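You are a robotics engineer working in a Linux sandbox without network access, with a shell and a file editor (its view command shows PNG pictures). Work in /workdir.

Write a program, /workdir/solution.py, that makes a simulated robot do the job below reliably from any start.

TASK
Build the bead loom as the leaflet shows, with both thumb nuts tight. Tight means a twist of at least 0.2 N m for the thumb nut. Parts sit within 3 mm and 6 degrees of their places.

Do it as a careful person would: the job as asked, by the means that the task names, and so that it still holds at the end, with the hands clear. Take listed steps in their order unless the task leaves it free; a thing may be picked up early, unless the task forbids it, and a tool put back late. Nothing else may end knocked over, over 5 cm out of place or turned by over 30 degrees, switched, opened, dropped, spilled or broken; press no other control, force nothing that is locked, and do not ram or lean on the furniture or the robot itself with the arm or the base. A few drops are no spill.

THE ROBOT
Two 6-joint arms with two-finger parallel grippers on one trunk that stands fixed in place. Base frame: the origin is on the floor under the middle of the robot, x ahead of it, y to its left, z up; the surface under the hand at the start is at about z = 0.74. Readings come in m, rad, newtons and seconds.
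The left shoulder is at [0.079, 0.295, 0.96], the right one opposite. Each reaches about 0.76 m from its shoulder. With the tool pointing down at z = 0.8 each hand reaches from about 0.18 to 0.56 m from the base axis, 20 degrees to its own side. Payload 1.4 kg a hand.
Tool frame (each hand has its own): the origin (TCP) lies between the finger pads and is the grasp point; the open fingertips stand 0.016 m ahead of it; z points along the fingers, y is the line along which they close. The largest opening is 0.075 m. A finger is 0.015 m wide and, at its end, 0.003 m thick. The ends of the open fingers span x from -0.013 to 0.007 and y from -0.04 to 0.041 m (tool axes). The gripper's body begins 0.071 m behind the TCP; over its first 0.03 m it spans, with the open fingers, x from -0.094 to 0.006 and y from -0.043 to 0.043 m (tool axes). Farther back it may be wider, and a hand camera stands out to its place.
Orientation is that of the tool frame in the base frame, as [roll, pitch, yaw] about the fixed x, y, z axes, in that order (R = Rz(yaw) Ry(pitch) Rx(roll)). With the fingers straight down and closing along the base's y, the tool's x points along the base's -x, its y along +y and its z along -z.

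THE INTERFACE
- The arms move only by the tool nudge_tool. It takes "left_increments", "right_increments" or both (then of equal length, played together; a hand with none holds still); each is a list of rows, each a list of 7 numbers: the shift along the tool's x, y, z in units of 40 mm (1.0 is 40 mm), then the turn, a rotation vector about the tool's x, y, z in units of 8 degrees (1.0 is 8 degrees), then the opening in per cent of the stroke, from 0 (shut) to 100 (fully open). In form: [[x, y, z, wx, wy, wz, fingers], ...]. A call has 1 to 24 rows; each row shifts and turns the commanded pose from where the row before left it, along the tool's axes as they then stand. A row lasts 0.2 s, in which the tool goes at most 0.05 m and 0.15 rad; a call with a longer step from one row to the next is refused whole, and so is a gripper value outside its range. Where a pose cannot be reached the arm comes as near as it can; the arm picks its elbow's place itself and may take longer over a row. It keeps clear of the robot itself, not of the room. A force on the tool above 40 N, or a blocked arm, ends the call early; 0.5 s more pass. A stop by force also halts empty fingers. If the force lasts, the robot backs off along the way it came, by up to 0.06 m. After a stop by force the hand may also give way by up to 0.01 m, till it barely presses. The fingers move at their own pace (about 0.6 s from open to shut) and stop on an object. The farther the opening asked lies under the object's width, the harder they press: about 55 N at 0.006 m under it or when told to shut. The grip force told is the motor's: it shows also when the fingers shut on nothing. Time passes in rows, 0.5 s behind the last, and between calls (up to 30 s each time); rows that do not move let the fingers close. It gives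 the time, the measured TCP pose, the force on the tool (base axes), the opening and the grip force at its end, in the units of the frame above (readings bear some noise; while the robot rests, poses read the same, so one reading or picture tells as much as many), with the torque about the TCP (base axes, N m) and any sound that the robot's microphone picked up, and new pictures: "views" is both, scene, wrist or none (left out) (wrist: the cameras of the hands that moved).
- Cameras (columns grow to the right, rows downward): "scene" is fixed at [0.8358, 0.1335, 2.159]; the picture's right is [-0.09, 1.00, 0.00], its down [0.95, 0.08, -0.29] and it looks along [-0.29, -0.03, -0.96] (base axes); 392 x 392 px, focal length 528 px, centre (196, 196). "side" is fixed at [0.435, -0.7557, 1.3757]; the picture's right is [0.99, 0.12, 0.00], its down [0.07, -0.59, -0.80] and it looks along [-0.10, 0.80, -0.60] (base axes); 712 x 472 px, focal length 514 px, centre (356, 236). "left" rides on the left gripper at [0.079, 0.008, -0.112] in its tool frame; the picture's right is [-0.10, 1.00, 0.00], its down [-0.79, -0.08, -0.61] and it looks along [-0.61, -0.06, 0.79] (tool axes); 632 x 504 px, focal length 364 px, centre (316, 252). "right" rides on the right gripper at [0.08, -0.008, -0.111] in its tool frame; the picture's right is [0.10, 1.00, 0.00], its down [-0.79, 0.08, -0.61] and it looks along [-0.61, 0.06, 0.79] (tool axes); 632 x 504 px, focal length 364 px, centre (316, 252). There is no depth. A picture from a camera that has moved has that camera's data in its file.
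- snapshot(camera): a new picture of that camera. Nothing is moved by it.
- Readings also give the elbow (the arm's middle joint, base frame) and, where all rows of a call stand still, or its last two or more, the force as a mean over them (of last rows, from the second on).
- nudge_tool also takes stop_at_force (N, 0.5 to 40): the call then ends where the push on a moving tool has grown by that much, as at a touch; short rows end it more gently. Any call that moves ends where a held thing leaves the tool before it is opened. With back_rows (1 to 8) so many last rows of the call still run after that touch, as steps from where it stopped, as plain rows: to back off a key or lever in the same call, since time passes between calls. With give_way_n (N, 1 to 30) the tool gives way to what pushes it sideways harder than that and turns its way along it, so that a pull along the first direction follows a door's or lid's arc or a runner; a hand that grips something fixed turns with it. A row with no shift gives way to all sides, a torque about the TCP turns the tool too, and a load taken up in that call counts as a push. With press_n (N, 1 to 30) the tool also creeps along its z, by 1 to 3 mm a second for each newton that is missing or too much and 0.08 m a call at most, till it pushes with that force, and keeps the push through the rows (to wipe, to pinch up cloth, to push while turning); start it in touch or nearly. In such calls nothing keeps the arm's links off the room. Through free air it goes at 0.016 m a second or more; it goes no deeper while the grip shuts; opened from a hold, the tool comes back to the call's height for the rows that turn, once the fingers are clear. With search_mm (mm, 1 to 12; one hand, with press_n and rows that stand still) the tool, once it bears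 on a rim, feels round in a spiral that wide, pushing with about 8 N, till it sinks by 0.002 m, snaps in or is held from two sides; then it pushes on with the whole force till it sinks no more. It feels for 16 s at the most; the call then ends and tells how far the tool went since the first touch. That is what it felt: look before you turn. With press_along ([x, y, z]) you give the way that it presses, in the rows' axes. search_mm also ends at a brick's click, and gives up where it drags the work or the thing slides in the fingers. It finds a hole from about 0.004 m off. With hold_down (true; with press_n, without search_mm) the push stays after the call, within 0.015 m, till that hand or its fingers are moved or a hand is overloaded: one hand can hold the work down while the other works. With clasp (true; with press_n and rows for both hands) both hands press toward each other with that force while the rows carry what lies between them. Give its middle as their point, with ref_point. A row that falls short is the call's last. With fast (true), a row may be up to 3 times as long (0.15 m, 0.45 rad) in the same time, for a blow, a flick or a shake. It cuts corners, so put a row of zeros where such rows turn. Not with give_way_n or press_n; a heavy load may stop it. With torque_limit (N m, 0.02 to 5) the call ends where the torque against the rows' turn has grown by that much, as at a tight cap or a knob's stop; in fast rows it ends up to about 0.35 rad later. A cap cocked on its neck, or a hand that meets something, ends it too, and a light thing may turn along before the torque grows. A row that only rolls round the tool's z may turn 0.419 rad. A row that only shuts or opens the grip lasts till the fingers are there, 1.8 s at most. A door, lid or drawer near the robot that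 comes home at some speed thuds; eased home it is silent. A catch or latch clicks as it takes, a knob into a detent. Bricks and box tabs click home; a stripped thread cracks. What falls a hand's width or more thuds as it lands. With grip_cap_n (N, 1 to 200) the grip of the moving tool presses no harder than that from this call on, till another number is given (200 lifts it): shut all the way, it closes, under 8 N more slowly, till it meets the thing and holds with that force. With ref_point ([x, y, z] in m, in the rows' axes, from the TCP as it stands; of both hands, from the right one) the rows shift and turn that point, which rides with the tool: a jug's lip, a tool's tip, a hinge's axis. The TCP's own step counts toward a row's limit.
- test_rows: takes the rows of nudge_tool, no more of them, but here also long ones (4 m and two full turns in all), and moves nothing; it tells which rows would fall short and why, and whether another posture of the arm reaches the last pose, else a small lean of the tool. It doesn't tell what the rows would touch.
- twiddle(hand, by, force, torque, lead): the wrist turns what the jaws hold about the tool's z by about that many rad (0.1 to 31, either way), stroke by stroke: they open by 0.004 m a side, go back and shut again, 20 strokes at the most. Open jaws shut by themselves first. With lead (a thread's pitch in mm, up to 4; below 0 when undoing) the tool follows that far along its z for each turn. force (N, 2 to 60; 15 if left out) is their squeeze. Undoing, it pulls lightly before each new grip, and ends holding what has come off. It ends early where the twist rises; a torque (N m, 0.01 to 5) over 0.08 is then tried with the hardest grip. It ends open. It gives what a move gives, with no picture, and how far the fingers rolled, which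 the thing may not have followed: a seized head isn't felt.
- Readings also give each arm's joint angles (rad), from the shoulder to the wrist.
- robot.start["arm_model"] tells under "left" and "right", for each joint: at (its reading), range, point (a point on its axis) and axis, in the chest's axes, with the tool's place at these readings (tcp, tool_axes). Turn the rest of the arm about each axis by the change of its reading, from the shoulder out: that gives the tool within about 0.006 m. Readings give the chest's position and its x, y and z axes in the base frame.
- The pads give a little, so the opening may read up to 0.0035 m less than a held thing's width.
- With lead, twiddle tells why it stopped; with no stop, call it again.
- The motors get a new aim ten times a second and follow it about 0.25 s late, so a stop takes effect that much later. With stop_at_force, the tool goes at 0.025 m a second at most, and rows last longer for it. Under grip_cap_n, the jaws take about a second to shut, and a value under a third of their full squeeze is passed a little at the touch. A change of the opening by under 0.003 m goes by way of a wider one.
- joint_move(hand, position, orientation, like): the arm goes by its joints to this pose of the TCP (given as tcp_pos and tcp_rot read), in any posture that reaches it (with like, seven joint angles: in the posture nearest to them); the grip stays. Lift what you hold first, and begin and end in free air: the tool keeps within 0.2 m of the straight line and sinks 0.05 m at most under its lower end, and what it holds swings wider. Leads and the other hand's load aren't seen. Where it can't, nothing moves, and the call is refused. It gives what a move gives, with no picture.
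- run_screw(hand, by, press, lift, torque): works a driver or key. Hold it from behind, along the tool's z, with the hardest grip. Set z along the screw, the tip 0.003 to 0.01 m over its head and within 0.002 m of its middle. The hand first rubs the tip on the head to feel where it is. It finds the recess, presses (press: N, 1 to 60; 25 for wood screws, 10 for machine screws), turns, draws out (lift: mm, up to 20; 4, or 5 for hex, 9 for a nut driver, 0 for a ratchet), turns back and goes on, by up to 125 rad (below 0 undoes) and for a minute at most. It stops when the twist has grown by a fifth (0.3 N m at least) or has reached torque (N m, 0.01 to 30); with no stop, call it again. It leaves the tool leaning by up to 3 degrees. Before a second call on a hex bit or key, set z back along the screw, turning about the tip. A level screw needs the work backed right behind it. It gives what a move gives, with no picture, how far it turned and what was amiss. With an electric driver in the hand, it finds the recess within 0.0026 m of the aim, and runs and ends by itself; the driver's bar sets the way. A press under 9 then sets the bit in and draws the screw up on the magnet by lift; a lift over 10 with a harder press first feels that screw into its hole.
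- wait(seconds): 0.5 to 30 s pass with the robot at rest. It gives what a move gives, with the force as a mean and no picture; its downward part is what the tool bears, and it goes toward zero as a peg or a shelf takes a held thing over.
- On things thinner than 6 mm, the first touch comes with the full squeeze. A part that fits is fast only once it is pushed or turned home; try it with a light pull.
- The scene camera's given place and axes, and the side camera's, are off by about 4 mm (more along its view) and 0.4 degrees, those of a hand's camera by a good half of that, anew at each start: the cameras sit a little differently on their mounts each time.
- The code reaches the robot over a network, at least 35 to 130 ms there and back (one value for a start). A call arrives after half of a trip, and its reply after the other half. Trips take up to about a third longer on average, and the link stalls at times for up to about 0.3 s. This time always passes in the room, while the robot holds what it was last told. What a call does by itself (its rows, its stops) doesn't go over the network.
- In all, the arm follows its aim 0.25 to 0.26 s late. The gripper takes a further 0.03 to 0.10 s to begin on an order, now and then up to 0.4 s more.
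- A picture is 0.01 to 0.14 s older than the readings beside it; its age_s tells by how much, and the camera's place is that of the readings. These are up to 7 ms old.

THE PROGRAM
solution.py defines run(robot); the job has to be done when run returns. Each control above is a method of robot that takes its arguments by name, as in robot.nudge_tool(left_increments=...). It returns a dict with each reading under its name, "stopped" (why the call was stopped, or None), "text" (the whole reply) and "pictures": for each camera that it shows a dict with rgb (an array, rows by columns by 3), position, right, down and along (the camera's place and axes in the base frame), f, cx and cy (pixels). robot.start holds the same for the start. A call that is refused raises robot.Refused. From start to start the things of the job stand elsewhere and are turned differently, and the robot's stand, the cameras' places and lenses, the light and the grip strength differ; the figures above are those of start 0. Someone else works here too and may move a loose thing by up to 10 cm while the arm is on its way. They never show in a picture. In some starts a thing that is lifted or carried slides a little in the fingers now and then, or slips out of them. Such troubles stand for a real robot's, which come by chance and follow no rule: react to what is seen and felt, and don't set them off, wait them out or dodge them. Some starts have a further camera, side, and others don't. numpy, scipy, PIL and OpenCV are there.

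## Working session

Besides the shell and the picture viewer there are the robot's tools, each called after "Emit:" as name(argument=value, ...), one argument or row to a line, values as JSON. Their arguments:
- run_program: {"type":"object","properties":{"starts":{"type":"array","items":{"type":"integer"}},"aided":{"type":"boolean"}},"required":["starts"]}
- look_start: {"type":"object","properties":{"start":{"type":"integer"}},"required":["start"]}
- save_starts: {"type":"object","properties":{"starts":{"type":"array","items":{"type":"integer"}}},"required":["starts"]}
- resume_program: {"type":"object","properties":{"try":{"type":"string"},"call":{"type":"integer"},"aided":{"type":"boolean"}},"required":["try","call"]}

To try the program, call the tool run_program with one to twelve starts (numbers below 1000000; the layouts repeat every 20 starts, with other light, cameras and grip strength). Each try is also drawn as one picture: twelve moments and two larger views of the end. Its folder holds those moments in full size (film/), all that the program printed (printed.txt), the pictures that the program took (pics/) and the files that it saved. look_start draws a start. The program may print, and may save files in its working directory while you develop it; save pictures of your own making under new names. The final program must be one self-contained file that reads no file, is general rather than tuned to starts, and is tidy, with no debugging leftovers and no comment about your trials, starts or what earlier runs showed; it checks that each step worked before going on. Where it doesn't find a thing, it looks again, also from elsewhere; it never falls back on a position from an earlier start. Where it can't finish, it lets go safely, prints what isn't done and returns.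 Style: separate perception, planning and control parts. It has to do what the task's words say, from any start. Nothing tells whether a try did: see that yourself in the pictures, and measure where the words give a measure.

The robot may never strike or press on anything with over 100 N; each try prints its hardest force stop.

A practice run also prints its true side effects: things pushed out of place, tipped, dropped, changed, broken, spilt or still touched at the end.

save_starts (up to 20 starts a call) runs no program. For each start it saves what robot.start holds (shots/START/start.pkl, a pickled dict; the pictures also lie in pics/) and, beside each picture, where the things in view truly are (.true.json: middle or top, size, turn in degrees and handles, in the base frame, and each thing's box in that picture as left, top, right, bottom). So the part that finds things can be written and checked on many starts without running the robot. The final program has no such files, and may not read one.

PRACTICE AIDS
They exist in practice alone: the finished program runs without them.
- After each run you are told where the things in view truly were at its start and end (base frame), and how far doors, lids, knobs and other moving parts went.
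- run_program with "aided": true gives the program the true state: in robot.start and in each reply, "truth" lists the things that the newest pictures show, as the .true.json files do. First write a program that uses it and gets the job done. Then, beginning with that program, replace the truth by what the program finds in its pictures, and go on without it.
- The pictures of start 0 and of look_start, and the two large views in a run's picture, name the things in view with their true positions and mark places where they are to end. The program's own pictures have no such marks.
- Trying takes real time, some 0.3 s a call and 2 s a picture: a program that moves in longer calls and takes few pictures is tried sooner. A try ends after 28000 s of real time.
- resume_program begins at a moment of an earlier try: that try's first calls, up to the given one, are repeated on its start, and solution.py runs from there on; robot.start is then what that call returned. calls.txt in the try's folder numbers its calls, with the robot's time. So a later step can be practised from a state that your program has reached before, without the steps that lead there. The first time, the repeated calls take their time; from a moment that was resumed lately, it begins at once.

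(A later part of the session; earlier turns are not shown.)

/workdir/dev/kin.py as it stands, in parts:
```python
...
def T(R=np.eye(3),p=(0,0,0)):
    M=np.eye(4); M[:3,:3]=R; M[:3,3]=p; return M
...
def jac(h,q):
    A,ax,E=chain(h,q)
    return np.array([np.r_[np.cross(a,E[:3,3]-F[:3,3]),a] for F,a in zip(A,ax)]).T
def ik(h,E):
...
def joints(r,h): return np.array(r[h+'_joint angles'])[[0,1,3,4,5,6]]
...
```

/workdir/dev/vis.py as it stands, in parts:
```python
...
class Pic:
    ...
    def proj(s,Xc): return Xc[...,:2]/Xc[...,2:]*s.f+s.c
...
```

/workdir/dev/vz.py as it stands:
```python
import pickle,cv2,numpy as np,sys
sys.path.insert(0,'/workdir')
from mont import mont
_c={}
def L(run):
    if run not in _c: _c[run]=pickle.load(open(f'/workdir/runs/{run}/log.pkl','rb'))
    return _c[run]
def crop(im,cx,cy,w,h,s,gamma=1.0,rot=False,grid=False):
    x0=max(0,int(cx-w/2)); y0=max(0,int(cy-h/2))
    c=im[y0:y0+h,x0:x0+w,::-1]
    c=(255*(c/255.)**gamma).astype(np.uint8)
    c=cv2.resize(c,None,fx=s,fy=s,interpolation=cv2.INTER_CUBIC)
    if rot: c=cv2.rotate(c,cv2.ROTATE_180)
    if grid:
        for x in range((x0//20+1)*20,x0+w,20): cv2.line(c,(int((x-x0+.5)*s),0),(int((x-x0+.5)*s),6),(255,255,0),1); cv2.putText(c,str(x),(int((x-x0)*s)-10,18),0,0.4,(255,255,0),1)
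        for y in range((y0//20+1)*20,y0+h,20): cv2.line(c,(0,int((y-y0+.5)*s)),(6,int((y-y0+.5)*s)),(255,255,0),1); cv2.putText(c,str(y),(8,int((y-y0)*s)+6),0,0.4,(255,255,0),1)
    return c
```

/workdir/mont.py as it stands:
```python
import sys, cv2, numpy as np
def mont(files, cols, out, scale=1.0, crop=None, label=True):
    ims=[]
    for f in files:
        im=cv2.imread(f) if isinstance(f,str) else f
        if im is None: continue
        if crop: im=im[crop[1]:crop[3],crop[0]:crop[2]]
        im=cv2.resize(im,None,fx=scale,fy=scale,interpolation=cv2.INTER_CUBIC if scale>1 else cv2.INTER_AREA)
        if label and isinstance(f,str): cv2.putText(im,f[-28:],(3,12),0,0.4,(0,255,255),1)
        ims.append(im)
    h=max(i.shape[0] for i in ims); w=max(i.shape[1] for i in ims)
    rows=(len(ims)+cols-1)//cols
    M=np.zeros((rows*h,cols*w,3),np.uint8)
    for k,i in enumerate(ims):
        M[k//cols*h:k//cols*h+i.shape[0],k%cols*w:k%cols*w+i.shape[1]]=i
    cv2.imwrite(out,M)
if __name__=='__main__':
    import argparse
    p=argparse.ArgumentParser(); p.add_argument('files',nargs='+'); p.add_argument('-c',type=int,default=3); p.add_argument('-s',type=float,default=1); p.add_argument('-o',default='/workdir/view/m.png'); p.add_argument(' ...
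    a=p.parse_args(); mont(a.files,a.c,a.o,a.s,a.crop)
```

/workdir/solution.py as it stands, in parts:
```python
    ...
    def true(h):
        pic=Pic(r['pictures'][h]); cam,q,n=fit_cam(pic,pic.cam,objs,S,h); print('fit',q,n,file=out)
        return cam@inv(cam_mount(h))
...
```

```bash
cd /workdir/dev; python -c "
from vz import *
l=L('005_start17')
ims=[]
for h,tag,B,r in l:
    if tag=='finger' and h=='right': ims.append(crop(r['pictures'][h]['rgb'],316,252,632,504,1,0.55))
mont([ims[0],ims[2],ims[4],ims[5]],2,'/workdir/view/m.png')
ims=[]
for h,tag,B,r in l:
    if tag=='shown': ims.append(crop(r['pictures'][h]['rgb'],316,252,632,504,0.8,0.7))
mont(ims,3,'/workdir/view/m2.png')
ims=[]
for h,tag,B,r in l:
    if tag in ('servo','down','shut','lift') and h=='right': ims.append(crop(r['pictures'][h]['rgb'],316,252,632,504,0.8,0.8))
mont(ims,3,'/workdir/view/m3.png')
"
```

```text
(no output)
```

View /workdir/view/m.png

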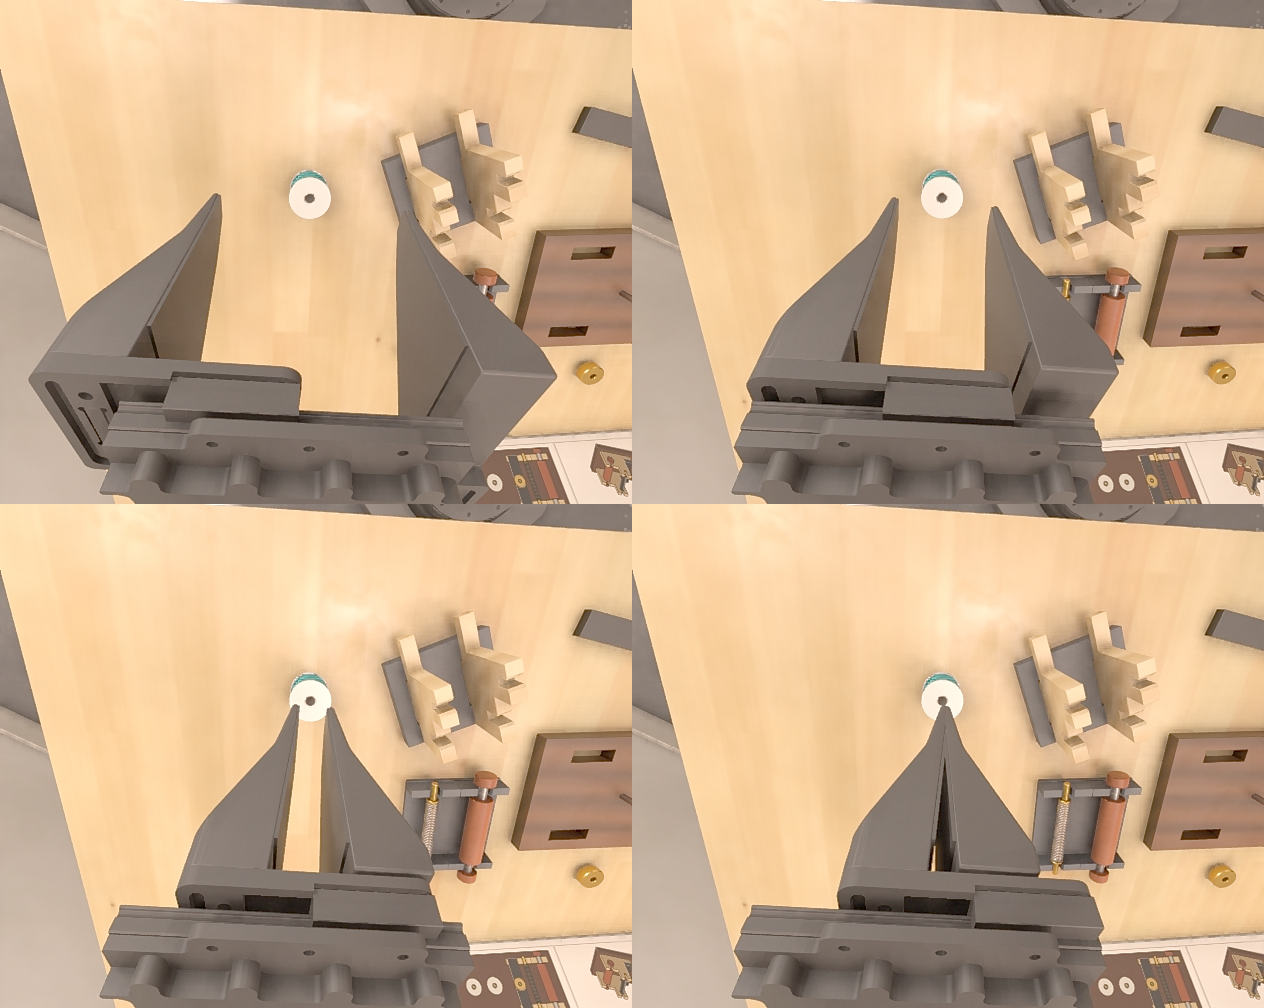

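View /workdir/view/m2.png

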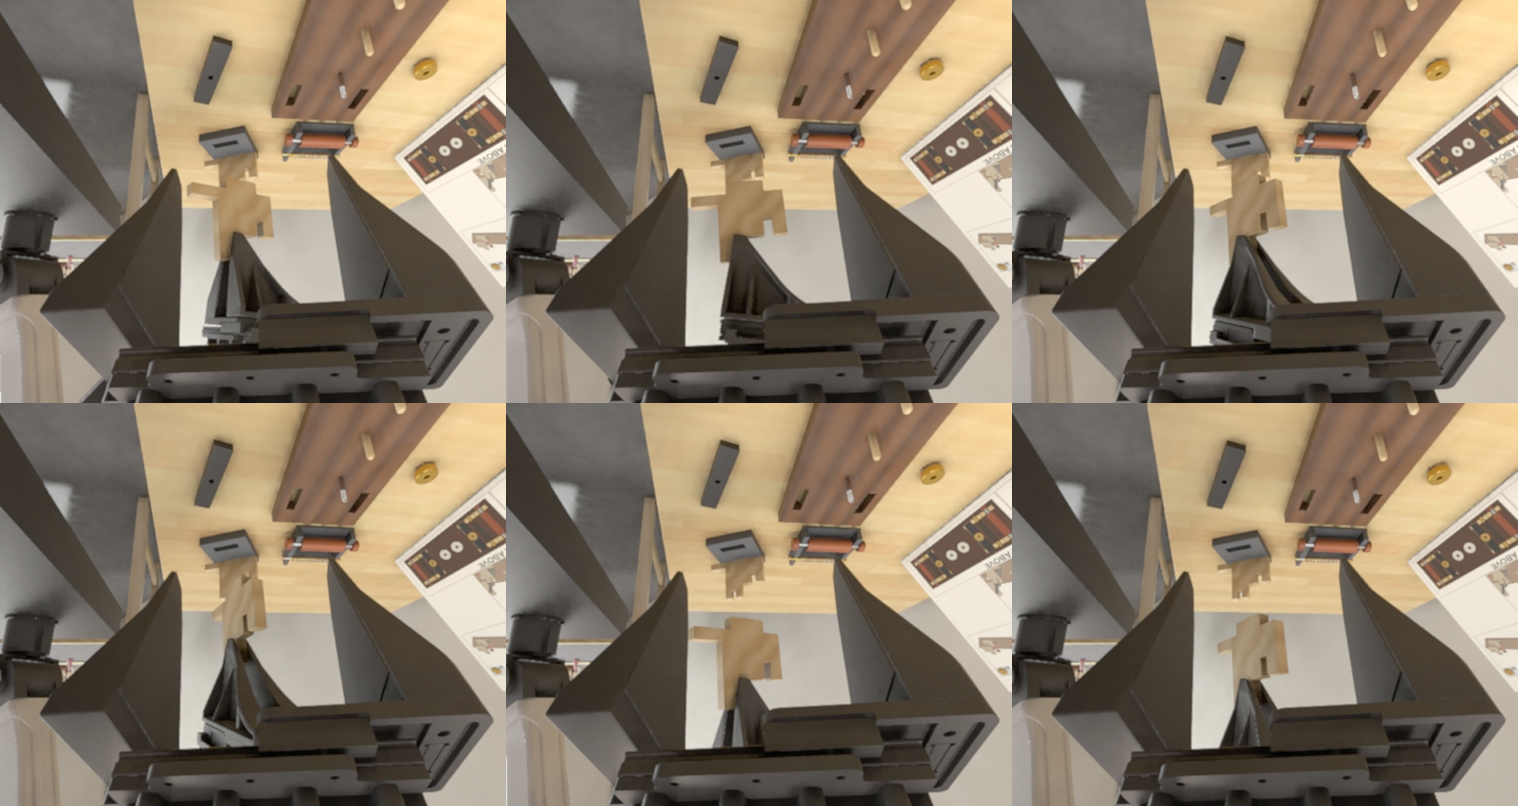

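View /workdir/view/m3.png

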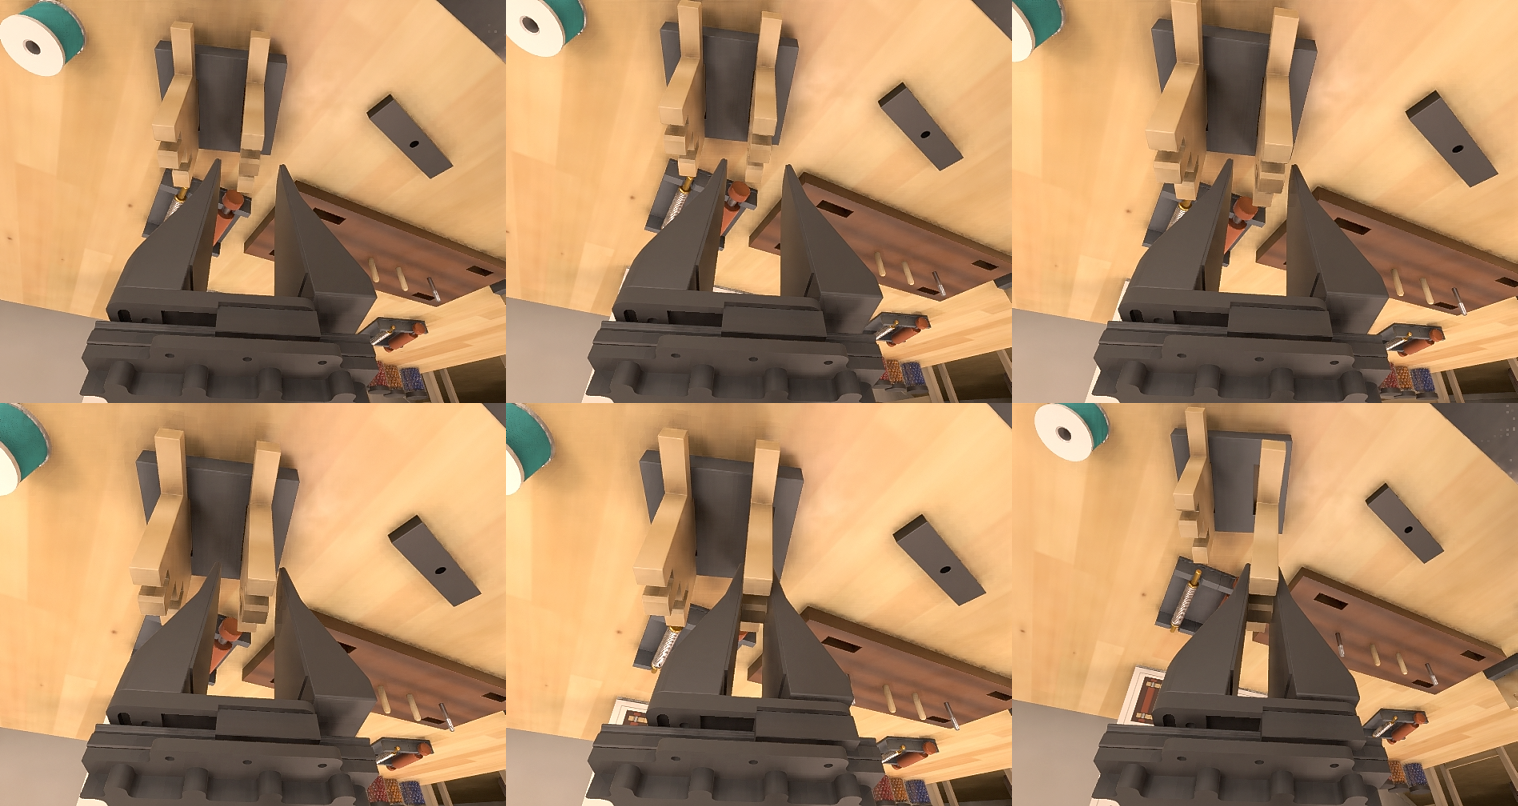

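```bash
cd /workdir/dev; python -c "
from vz import *
ims=[]
for run in ('005_start17','005_start4'):
  l=[r for h,tag,B,r in L(run) if tag=='shown']
  for k in (1,4,5):
    ims.append(crop(l[k]['pictures']['left']['rgb'],290,280 if k>1 else 260,130,130,4,0.9))
mont(ims,3,'/workdir/view/m2.png')
ims=[]
for h,tag,B,r in L('005_start4'):
    if tag=='hand': ims.append(crop(r['pictures'][h]['rgb'],316,300,300,300,1.7,0.55))
mont(ims,3,'/workdir/view/m3.png')
"
```

```text
(no output)
```

View /workdir/view/m2.png

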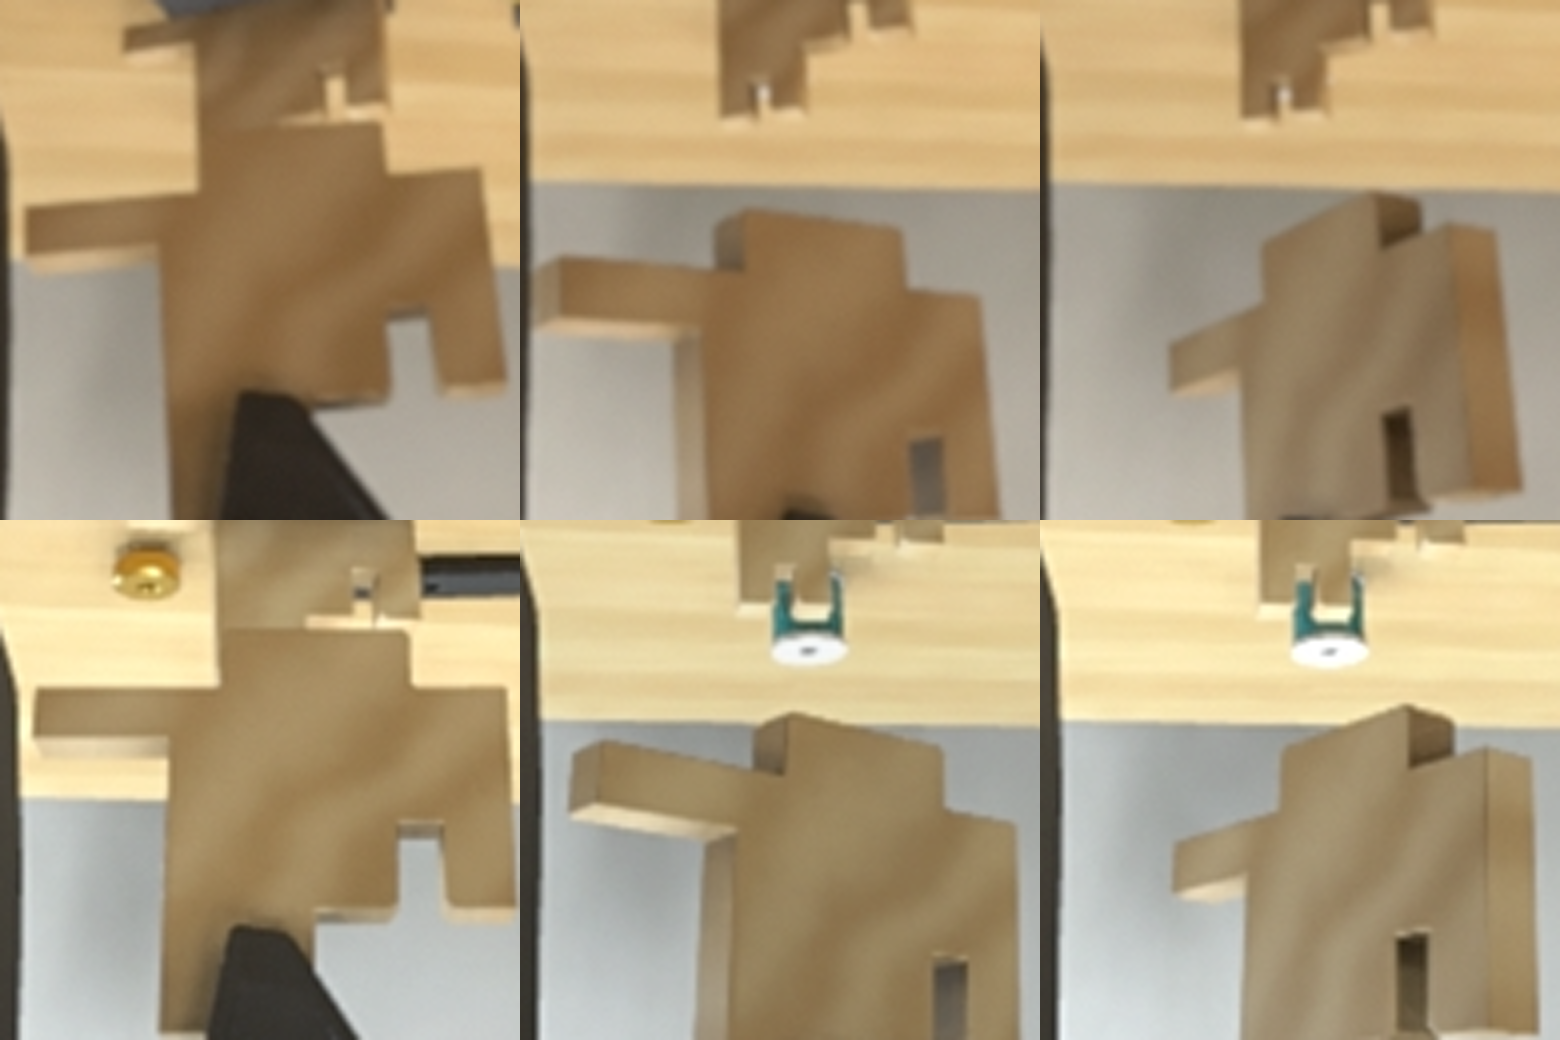

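View /workdir/view/m3.png

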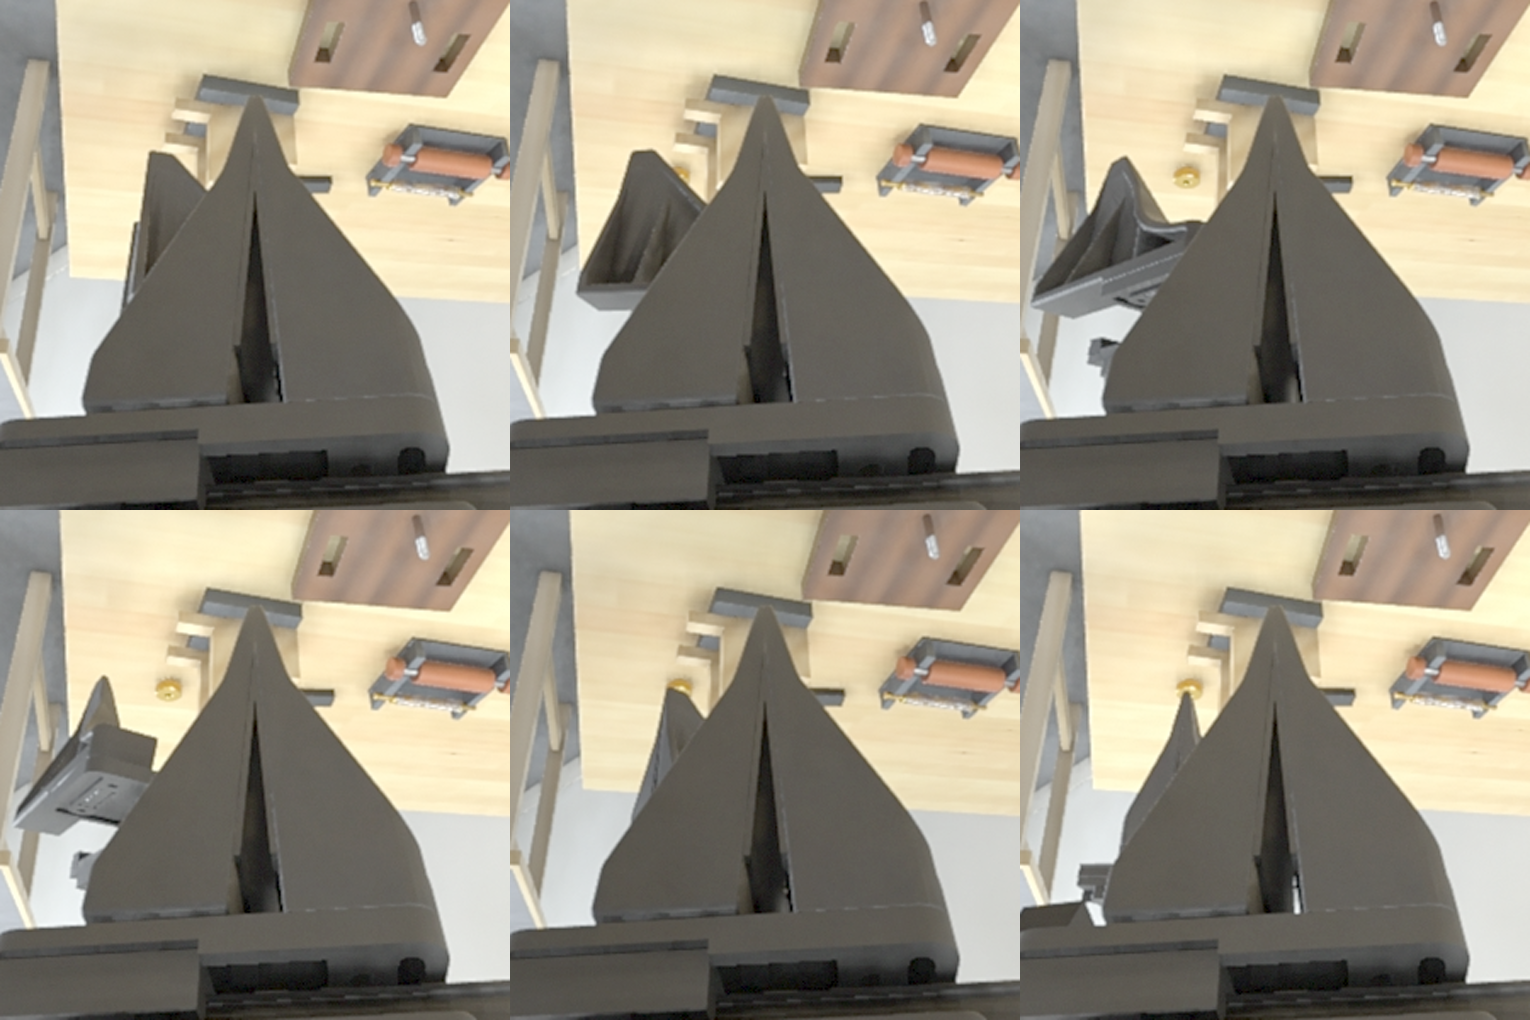

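```bash
cd /workdir/dev; cat t4.py; cat t3.py | head -20; python -c "
import json
j=json.load(open('/workdir/shots/2/pics/000_scene.true.json'))
print({k:v for k,v in j.items() if k!='things'})
for t in j['things']: print(t)
"; python -c "
from vz import *
from kin import *
np.set_printoptions(precision=2,suppress=True,linewidth=200)
D=[];Tq=[]
for run in ('005_start17','005_start4'):
  for i,(h,tag,B,r) in enumerate(L(run)):
    if h=='left' and tag in ('finger','servo','down','shut','pull','open',''):
      q=joints(r,h); qc=ik(h,B); J=jac(h,q)
      D.append(q-qc); Tq.append(J.T@np.r_[r[h+'_wrist_force'],r[h+'_wrist_torque']])
D=np.array(D);Tq=np.array(Tq)
for j in range(6):
  A=np.c_[D[:,j],np.ones(len(D))]; x=np.linalg.lstsq(A,Tq[:,j],rcond=None)[0]; print(j,x,(A@x-Tq[:,j]).std(),D[:,j].min(),D[:,j].max())
"
```

```text
from t3 import *
S={n:build(n,d) for n,d in D.items()}
for st in scenes:
    V=[v for v in views if v['start']==st and v['q']>0.7]; h='right'
    Q=[ik(h,v['pic'].cam@inv(cam_mount(h))) for v in V]; G=[grav(h,q) for q in Q]
    lag=[np.sign(q-ik(h,L(f'004_start{st}')[v['i']][2])) for q,v in zip(Q,V)]
    Wt=[]
    for v in V:
        v['pic'].im=v['pic'].rgb.astype(np.float32)
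        g=gather(v['pic'],v['cam'],scenes[st],S,h,2,maxd=0.36); X,uv,nr=[np.concatenate([a[j] for a in g]) for j in (3,4,5)]
        J,_=skewJ(X,nr,364); Cv=np.linalg.inv(J.T@J/2**2)+np.diag([.0003**2]*3+[.001**2]*3)
        Wt.append(np.linalg.cholesky(np.linalg.inv(Cv)).T)
    for mode in range(4):
        def res(x,full=False):
            out=[];o2=[]
            for v,q,g,l,w in zip(V,Q,G,lag,Wt):
                dq=x[:6]+(x[12:18]*g if mode>0 else 0)+(x[18:24]*np.tanh(g/0.05) if mode>2 else 0)+(x[24:30]*l if mode>1 else 0)
                E=twist(np.r_[x[30:33],0,0,x[33]]/1000)@fk(h,q+dq/1000)@cam_mount(h)@twist(x[6:12]/1000)
                e=log6(inv(E)@v['cam']); out.append(e); o2.append(w@(e*np.r_[[.001]*3,[np.pi/180]*3]))
            if full: return np.array(out)
            return np.r_[np.array(o2).ravel(),x/np.r_[[30]*6,[3]*3,[5]*3,[10]*18,5,5,1,10]]
        s=least_squares(res,np.zeros(34),loss='soft_l1'); x=s.x
        print(st,'mode',mode,'cost %.0f'%s.cost,'mad',1.48*np.median(np.abs(res(x,True)),0),'off',x[:6].round(1),'mount',x[6:12].round(1),'\n        comp',x[12:18].round(1),'bl',x[18:24].round(1),'lag',x[24:30].round(1),'w',x[30:].round(1))
from ba import *
from scipy.optimize import least_squares
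views,scenes,D=pickle.load(open('ba.pkl','rb'))
def grav(h,q):
    A,ax,E=chain(h,q)
    com=[(1,[0,0,0.132],1.2),(2,[0.12,0,0.05],0.9),(3,[0.02,0,-0.05],0.45),(4,[0,0,-0.03],0.4),(5,[0,0,-0.09],0.7)]
    tau=np.zeros(6)
    for k,c,m in com:
        P=A[k][:3,:3]@c+A[k][:3,3]
        for j in range(k+1): tau[j]+=np.cross(P-A[j][:3,3],[0,0,-9.81*m])@ax[j]
    return tau
def log6(M): return np.r_[M[:3,3]*1000,np.degrees(Ro.from_matrix(M[:3,:3]).as_rotvec())]
if __name__=='__main__':
  for st in scenes:
    V=[v for v in views if v['start']==st and v['q']>0.7]; h='right'
    Q=[ik(h,v['pic'].cam@inv(cam_mount(h))) for v in V]; G=[grav(h,q) for q in Q]
    lag=[np.sign(q-ik(h,L(f'004_start{st}')[v['i']][2])) for q,v in zip(Q,V)]
    raw=np.array([log6(inv(v['pic'].cam@inv(cam_mount(h)))@v['cam']@inv(cam_mount(h))) for v in V])
    print(st,'raw mean',raw.mean(0),'std',raw.std(0))
    for mode in range(4):
{'time_s': 0.0}
{'name': 'loom base', 'centre': [0.56, -0.043, 0.766], 'size': [0.35, 0.128, 0.052], 'yaw': 5.0, 'tilt': 0, 'foot_top_z': [0.74, 0.792], 'box': [109, 116, 223, 222]}
{'name': 'loom cheek', 'centre': [0.485, 0.21, 0.785], 'size': [0.098, 0.012, 0.085], 'yaw': -28.0, 'tilt': 0, 'foot_top_z': [0.743, 0.828], 'box': [110, 224, 124, 260]}
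{'name': 'loom cheek', 'centre': [0.462, 0.168, 0.785], 'size': [0.098, 0.012, 0.085], 'yaw': -28.0, 'tilt': 0, 'foot_top_z': [0.743, 0.828], 'box': [127, 219, 140, 256]}
{'name': 'warp roller', 'centre': [0.535, 0.343, 0.76], 'size': [0.022, 0.125, 0.022], 'yaw': -113.0, 'tilt': 9, 'foot_top_z': [0.747, 0.773], 'box': [62, 240, 81, 283]}
{'name': 'spring reed', 'centre': [0.516, 0.298, 0.76], 'size': [0.012, 0.11, 0.012], 'yaw': -113.0, 'tilt': 24, 'foot_top_z': [0.752, 0.768], 'box': [81, 238, 94, 274]}
{'name': 'clamp bar', 'centre': [0.37, 0.298, 0.745], 'size': [0.022, 0.102, 0.01], 'yaw': 8.0, 'tilt': 0, 'foot_top_z': [0.74, 0.75], 'box': [107, 277, 136, 310]}
{'name': 'teal thread spool', 'centre': [0.363, -0.225, 0.758], 'size': [0.034, 0.034, 0.036], 'yaw': 133.0, 'tilt': 0, 'foot_top_z': [0.74, 0.776], 'box': [249, 166, 262, 181]}
{'name': 'loom cheek', 'centre': [0.466, -0.208, 0.785], 'size': [0.098, 0.012, 0.085], 'yaw': 0.0, 'tilt': 0, 'foot_top_z': [0.743, 0.828], 'box': [214, 136, 240, 166]}
{'name': 'loom cheek', 'centre': [0.466, -0.256, 0.785], 'size': [0.098, 0.012, 0.085], 'yaw': 0.0, 'tilt': 0, 'foot_top_z': [0.743, 0.828], 'box': [226, 125, 251, 155]}
{'name': 'warp roller', 'centre': [0.647, -0.214, 0.76], 'size': [0.022, 0.125, 0.022], 'yaw': -77.0, 'tilt': 9, 'foot_top_z': [0.747, 0.773], 'box': [169, 98, 206, 124]}
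{'name': 'spring reed', 'centre': [0.657, -0.261, 0.76], 'size': [0.012, 0.11, 0.012], 'yaw': -77.0, 'tilt': 24, 'foot_top_z': [0.752, 0.768], 'box': [181, 89, 212, 109]}
{'name': 'clamp bar', 'centre': [0.542, -0.292, 0.745], 'size': [0.022, 0.102, 0.01], 'yaw': 1.0, 'tilt': 0, 'foot_top_z': [0.74, 0.75], 'box': [215, 107, 243, 133]}
{'name': 'red thread spool', 'centre': [0.639, 0.169, 0.758], 'size': [0.034, 0.034, 0.036], 'yaw': 124.0, 'tilt': 0, 'foot_top_z': [0.74, 0.776], 'box': [87, 189, 101, 203]}
{'name': 'thumb nut', 'centre': [0.426, 0.339, 0.747], 'size': [0.026, 0.026, 0.014], 'yaw': 163.0, 'tilt': 0, 'foot_top_z': [0.74, 0.754], 'box': [93, 284, 103, 294]}
{'name': 'thumb nut', 'centre': [0.469, -0.158, 0.747], 'size': [0.026, 0.026, 0.014], 'yaw': 91.0, 'tilt': 0, 'foot_top_z': [0.74, 0.754], 'box': [210, 160, 219, 169]}
{'name': 'roller rest', 'centre': [0.526, 0.321, 0.751], 'size': [0.096, 0.1, 0.023], 'yaw': -113.0, 'tilt': 0, 'foot_top_z': [0.74, 0.763], 'box': [58, 237, 102, 282]}
0 [68.97 -0.11] 0.27320481540292774 -0.00603742169787036 0.04211457255528933
1 [-14.54  -0.99] 1.160361150769007 -0.023069684532732726 0.02203283022661133
2 [69.43 -0.19] 0.39747924361752907 -0.03145529810847303 0.02256512920184983
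3 [-2.56 -0.12] 0.6810082818726674 -0.02684862453237341 0.0328065998308853
4 [ 8.06 -0.08] 0.14650429395869566 -0.046900501887113366 0.020542028546991276
5 [ 5.14 -0.01] 0.06361899898616978 -0.018411638746987646 0.030939010882599316
```

```bash
cd /workdir/dev; cat > t5.py <<'E'
from models import *
from vz import *
import json
ims=[]
for s in range(20):
    st=pickle.load(open(f'/workdir/shots/{s}/start.pkl','rb'))
    th=json.load(open(f'/workdir/shots/{s}/pics/000_scene.true.json'))['things']
    p=Pic(st['pictures']['scene'])
    ys,xs=np.meshgrid(np.arange(0.7,-0.7,-0.0037),np.arange(1.0,0.15,-0.0037))
    X=np.dstack([xs,ys,0*xs+0.75]); C=inv(p.cam); uv=p.proj(X@C[:3,:3].T+C[:3,3]).astype(np.float32)
    im=cv2.remap(p.rgb[:,:,::-1],uv[...,0],uv[...,1],cv2.INTER_CUBIC)
    cv2.putText(im,str(s),(3,14),0,0.5,(0,255,255),1)
    for t in th:
        c=t['centre']
        if 'nut' in t['name'] or 'spool' in t['name'] or 'bar' in t['name']: cv2.circle(im,(int((0.7-c[1])/0.0037),int((1-c[0])/0.0037)),8,(255,0,255),1)
    ims.append(im)
mont(ims,4,'/workdir/view/m.png')
E
python t5.py
```

```text
(no output)
```

View /workdir/view/m.png

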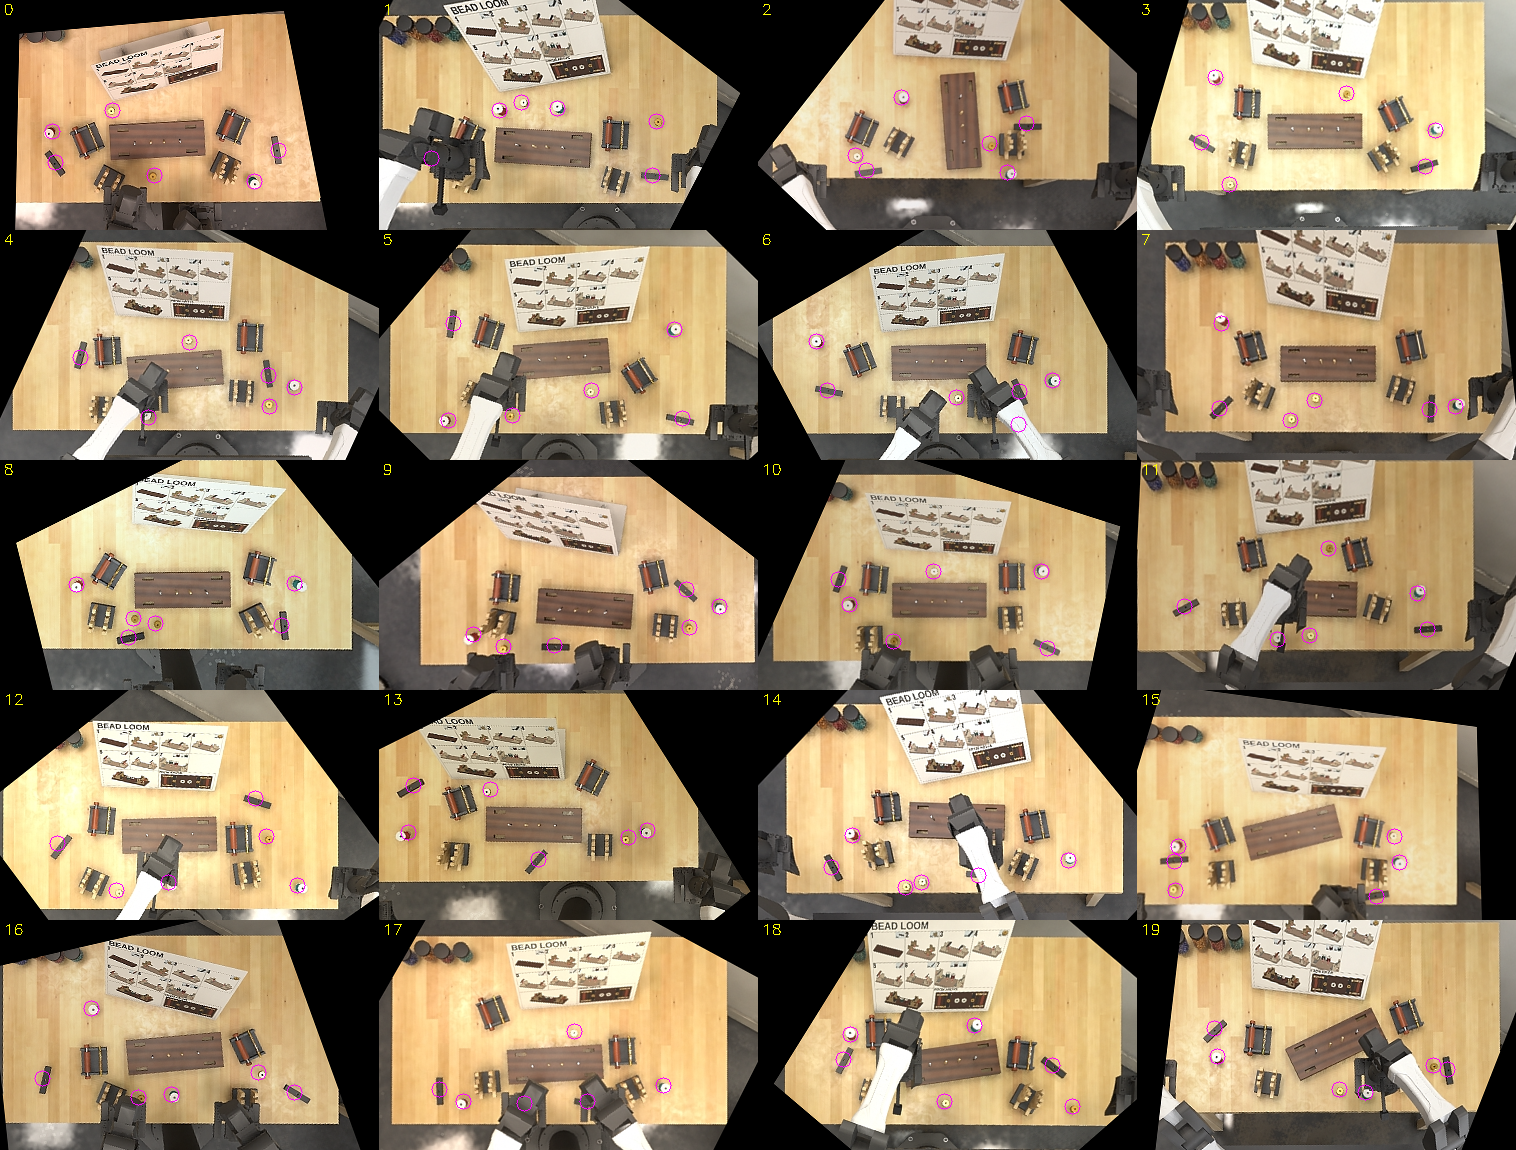

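```bash
cd /workdir/dev; cat > t5.py <<'E'
from models import *
from vz import *
import json
print([ [t['yaw'] for t in json.load(open(f'/workdir/shots/{s}/pics/000_scene.true.json'))['things'] if 'base' in t['name']] for s in range(20)])
names=set()
for s in range(20):
    import glob
    for f in glob.glob(f'/workdir/shots/{s}/pics/*.true.json'):
        for t in json.load(open(f))['things']:
            names.add(t['name'])
            if 'leaf' in t['name'] and 'scene' in f: print(s,t['centre'],t['size'],t['yaw'],t['tilt'],t['foot_top_z'])
print(names)
E
python t5.py; ls /workdir/runs/003_start0 /workdir/runs/003_start0/pics /workdir/view; cat /workdir/runs/005_start4/printed.txt | tail -30
```

```text
[[-87.0], [-93.0], [5.0], [-90.0], [-85.0], [95.0], [91.0], [-90.0], [-89.0], [-94.0], [-90.0], [-92.0], [-88.0], [-91.0], [-92.0], [-76.0], [-85.0], [-86.0], [-81.0], [115.0]]
{'roller rest', 'spring reed', 'loom cheek', 'loom base', 'thumb nut', 'teal thread spool', 'red thread spool', 'clamp bar', 'warp roller', 'cheek stand'}
/workdir/runs/003_start0:
calls.txt
film
film.png
log.pkl
pics
printed.txt
solution.py

/workdir/runs/003_start0/pics:
000_left.json
000_left.png
000_right.json
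000_right.png
000_scene.json
000_scene.png
000_side.json
000_side.png

/workdir/view:
m.png
m2.png
m3.png
scenes.png
sides.png
```

```bash
cd /workdir/dev; cat > t5.py <<'E'
from models import *
from vz import *
ims=[]
for s in range(20):
    st=pickle.load(open(f'/workdir/shots/{s}/start.pkl','rb'))
    print(s,list(st['pictures']),end='; ')
    if 'side' in st['pictures']:
        im=st['pictures']['side']['rgb']; ims.append(cv2.resize(im[:,:,::-1],None,fx=0.7,fy=0.7,interpolation=cv2.INTER_AREA))
mont(ims[:9],3,'/workdir/view/m.png')
for run in ('002_start0','003_start0','004_start6','004_start17'):
    try: print(run,[(i,x[0],x[1]) for i,x in enumerate(L(run)) if x[-1].get('pictures')][:60])
    except Exception as e: print(run,e)
E
python t5.py
```

```text
0 ['scene', 'right', 'left', 'side']; 1 ['scene', 'right', 'left', 'side']; 2 ['scene', 'right', 'left', 'side']; 3 ['scene', 'right', 'left', 'side']; 4 ['scene', 'right', 'left', 'side']; 5 ['scene', 'right', 'left', 'side']; 6 ['scene', 'right', 'left', 'side']; 7 ['scene', 'right', 'left', 'side']; 8 ['scene', 'right', 'left', 'side']; 9 ['scene', 'right', 'left', 'side']; 10 ['scene', 'right', 'left', 'side']; 11 ['scene', 'right', 'left', 'side']; 12 ['scene', 'right', 'left', 'side']; 13 ['scene', 'right', 'left', 'side']; 14 ['scene', 'right', 'left', 'side']; 15 ['scene', 'right', 'left', 'side']; 16 ['scene', 'right', 'left', 'side']; 17 ['scene', 'right', 'left', 'side']; 18 ['scene', 'right', 'left', 'side']; 19 ['scene', 'right', 'left', 'side']; 002_start0 -1
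003_start0 []
004_start6 [(2, 'right', 'baseend'), (3, 'right', 'baseend'), (4, 'right', 'baseend'), (5, 'right', 'base'), (6, 'right', 'base'), (7, 'right', 'cheek'), (8, 'right', 'cheek'), (9, 'right', 'cheek'), (10, 'right', 'cheek'), (11, 'right', 'cheek'), (12, 'right', 'cheek'), (13, 'right', 'cheek'), (14, 'right', 'cheek'), (15, 'right', 'roller'), (16, 'right', 'roller'), (17, 'right', 'roller'), (18, 'right', 'roller'), (19, 'right', 'bar'), (20, 'right', 'bar'), (21, 'right', 'bar'), (22, 'right', 'bar'), (23, 'right', 'spool'), (24, 'right', 'spool'), (25, 'right', 'spool'), (26, 'right', 'spool'), (27, 'right', 'nut'), (28, 'right', 'nut'), (29, 'right', 'nut')]
004_start17 [(2, 'right', 'baseend'), (3, 'right', 'baseend'), (4, 'right', 'baseend'), (5, 'right', 'baseend'), (6, 'right', 'baseend'), (7, 'right', 'baseend'), (8, 'right', 'baseend'), (9, 'right', 'baseend'), (10, 'right', 'base'), (11, 'right', 'base'), (12, 'right', 'base'), (13, 'right', 'cheek'), (14, 'right', 'cheek'), (15, 'right', 'cheek'), (16, 'right', 'cheek'), (17, 'right', 'cheek'), (18, 'right', 'cheek'), (19, 'right', 'cheek'), (20, 'right', 'cheek'), (21, 'right', 'cheek'), (22, 'right', 'roller'), (23, 'right', 'roller'), (24, 'right', 'roller'), (25, 'right', 'roller'), (26, 'right', 'roller'), (27, 'right', 'roller'), (28, 'right', 'bar'), (29, 'right', 'bar'), (30, 'right', 'bar'), (31, 'right', 'bar'), (32, 'right', 'spool'), (33, 'right', 'spool'), (34, 'right', 'spool'), (35, 'right', 'spool'), (36, 'right', 'nut')]
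```

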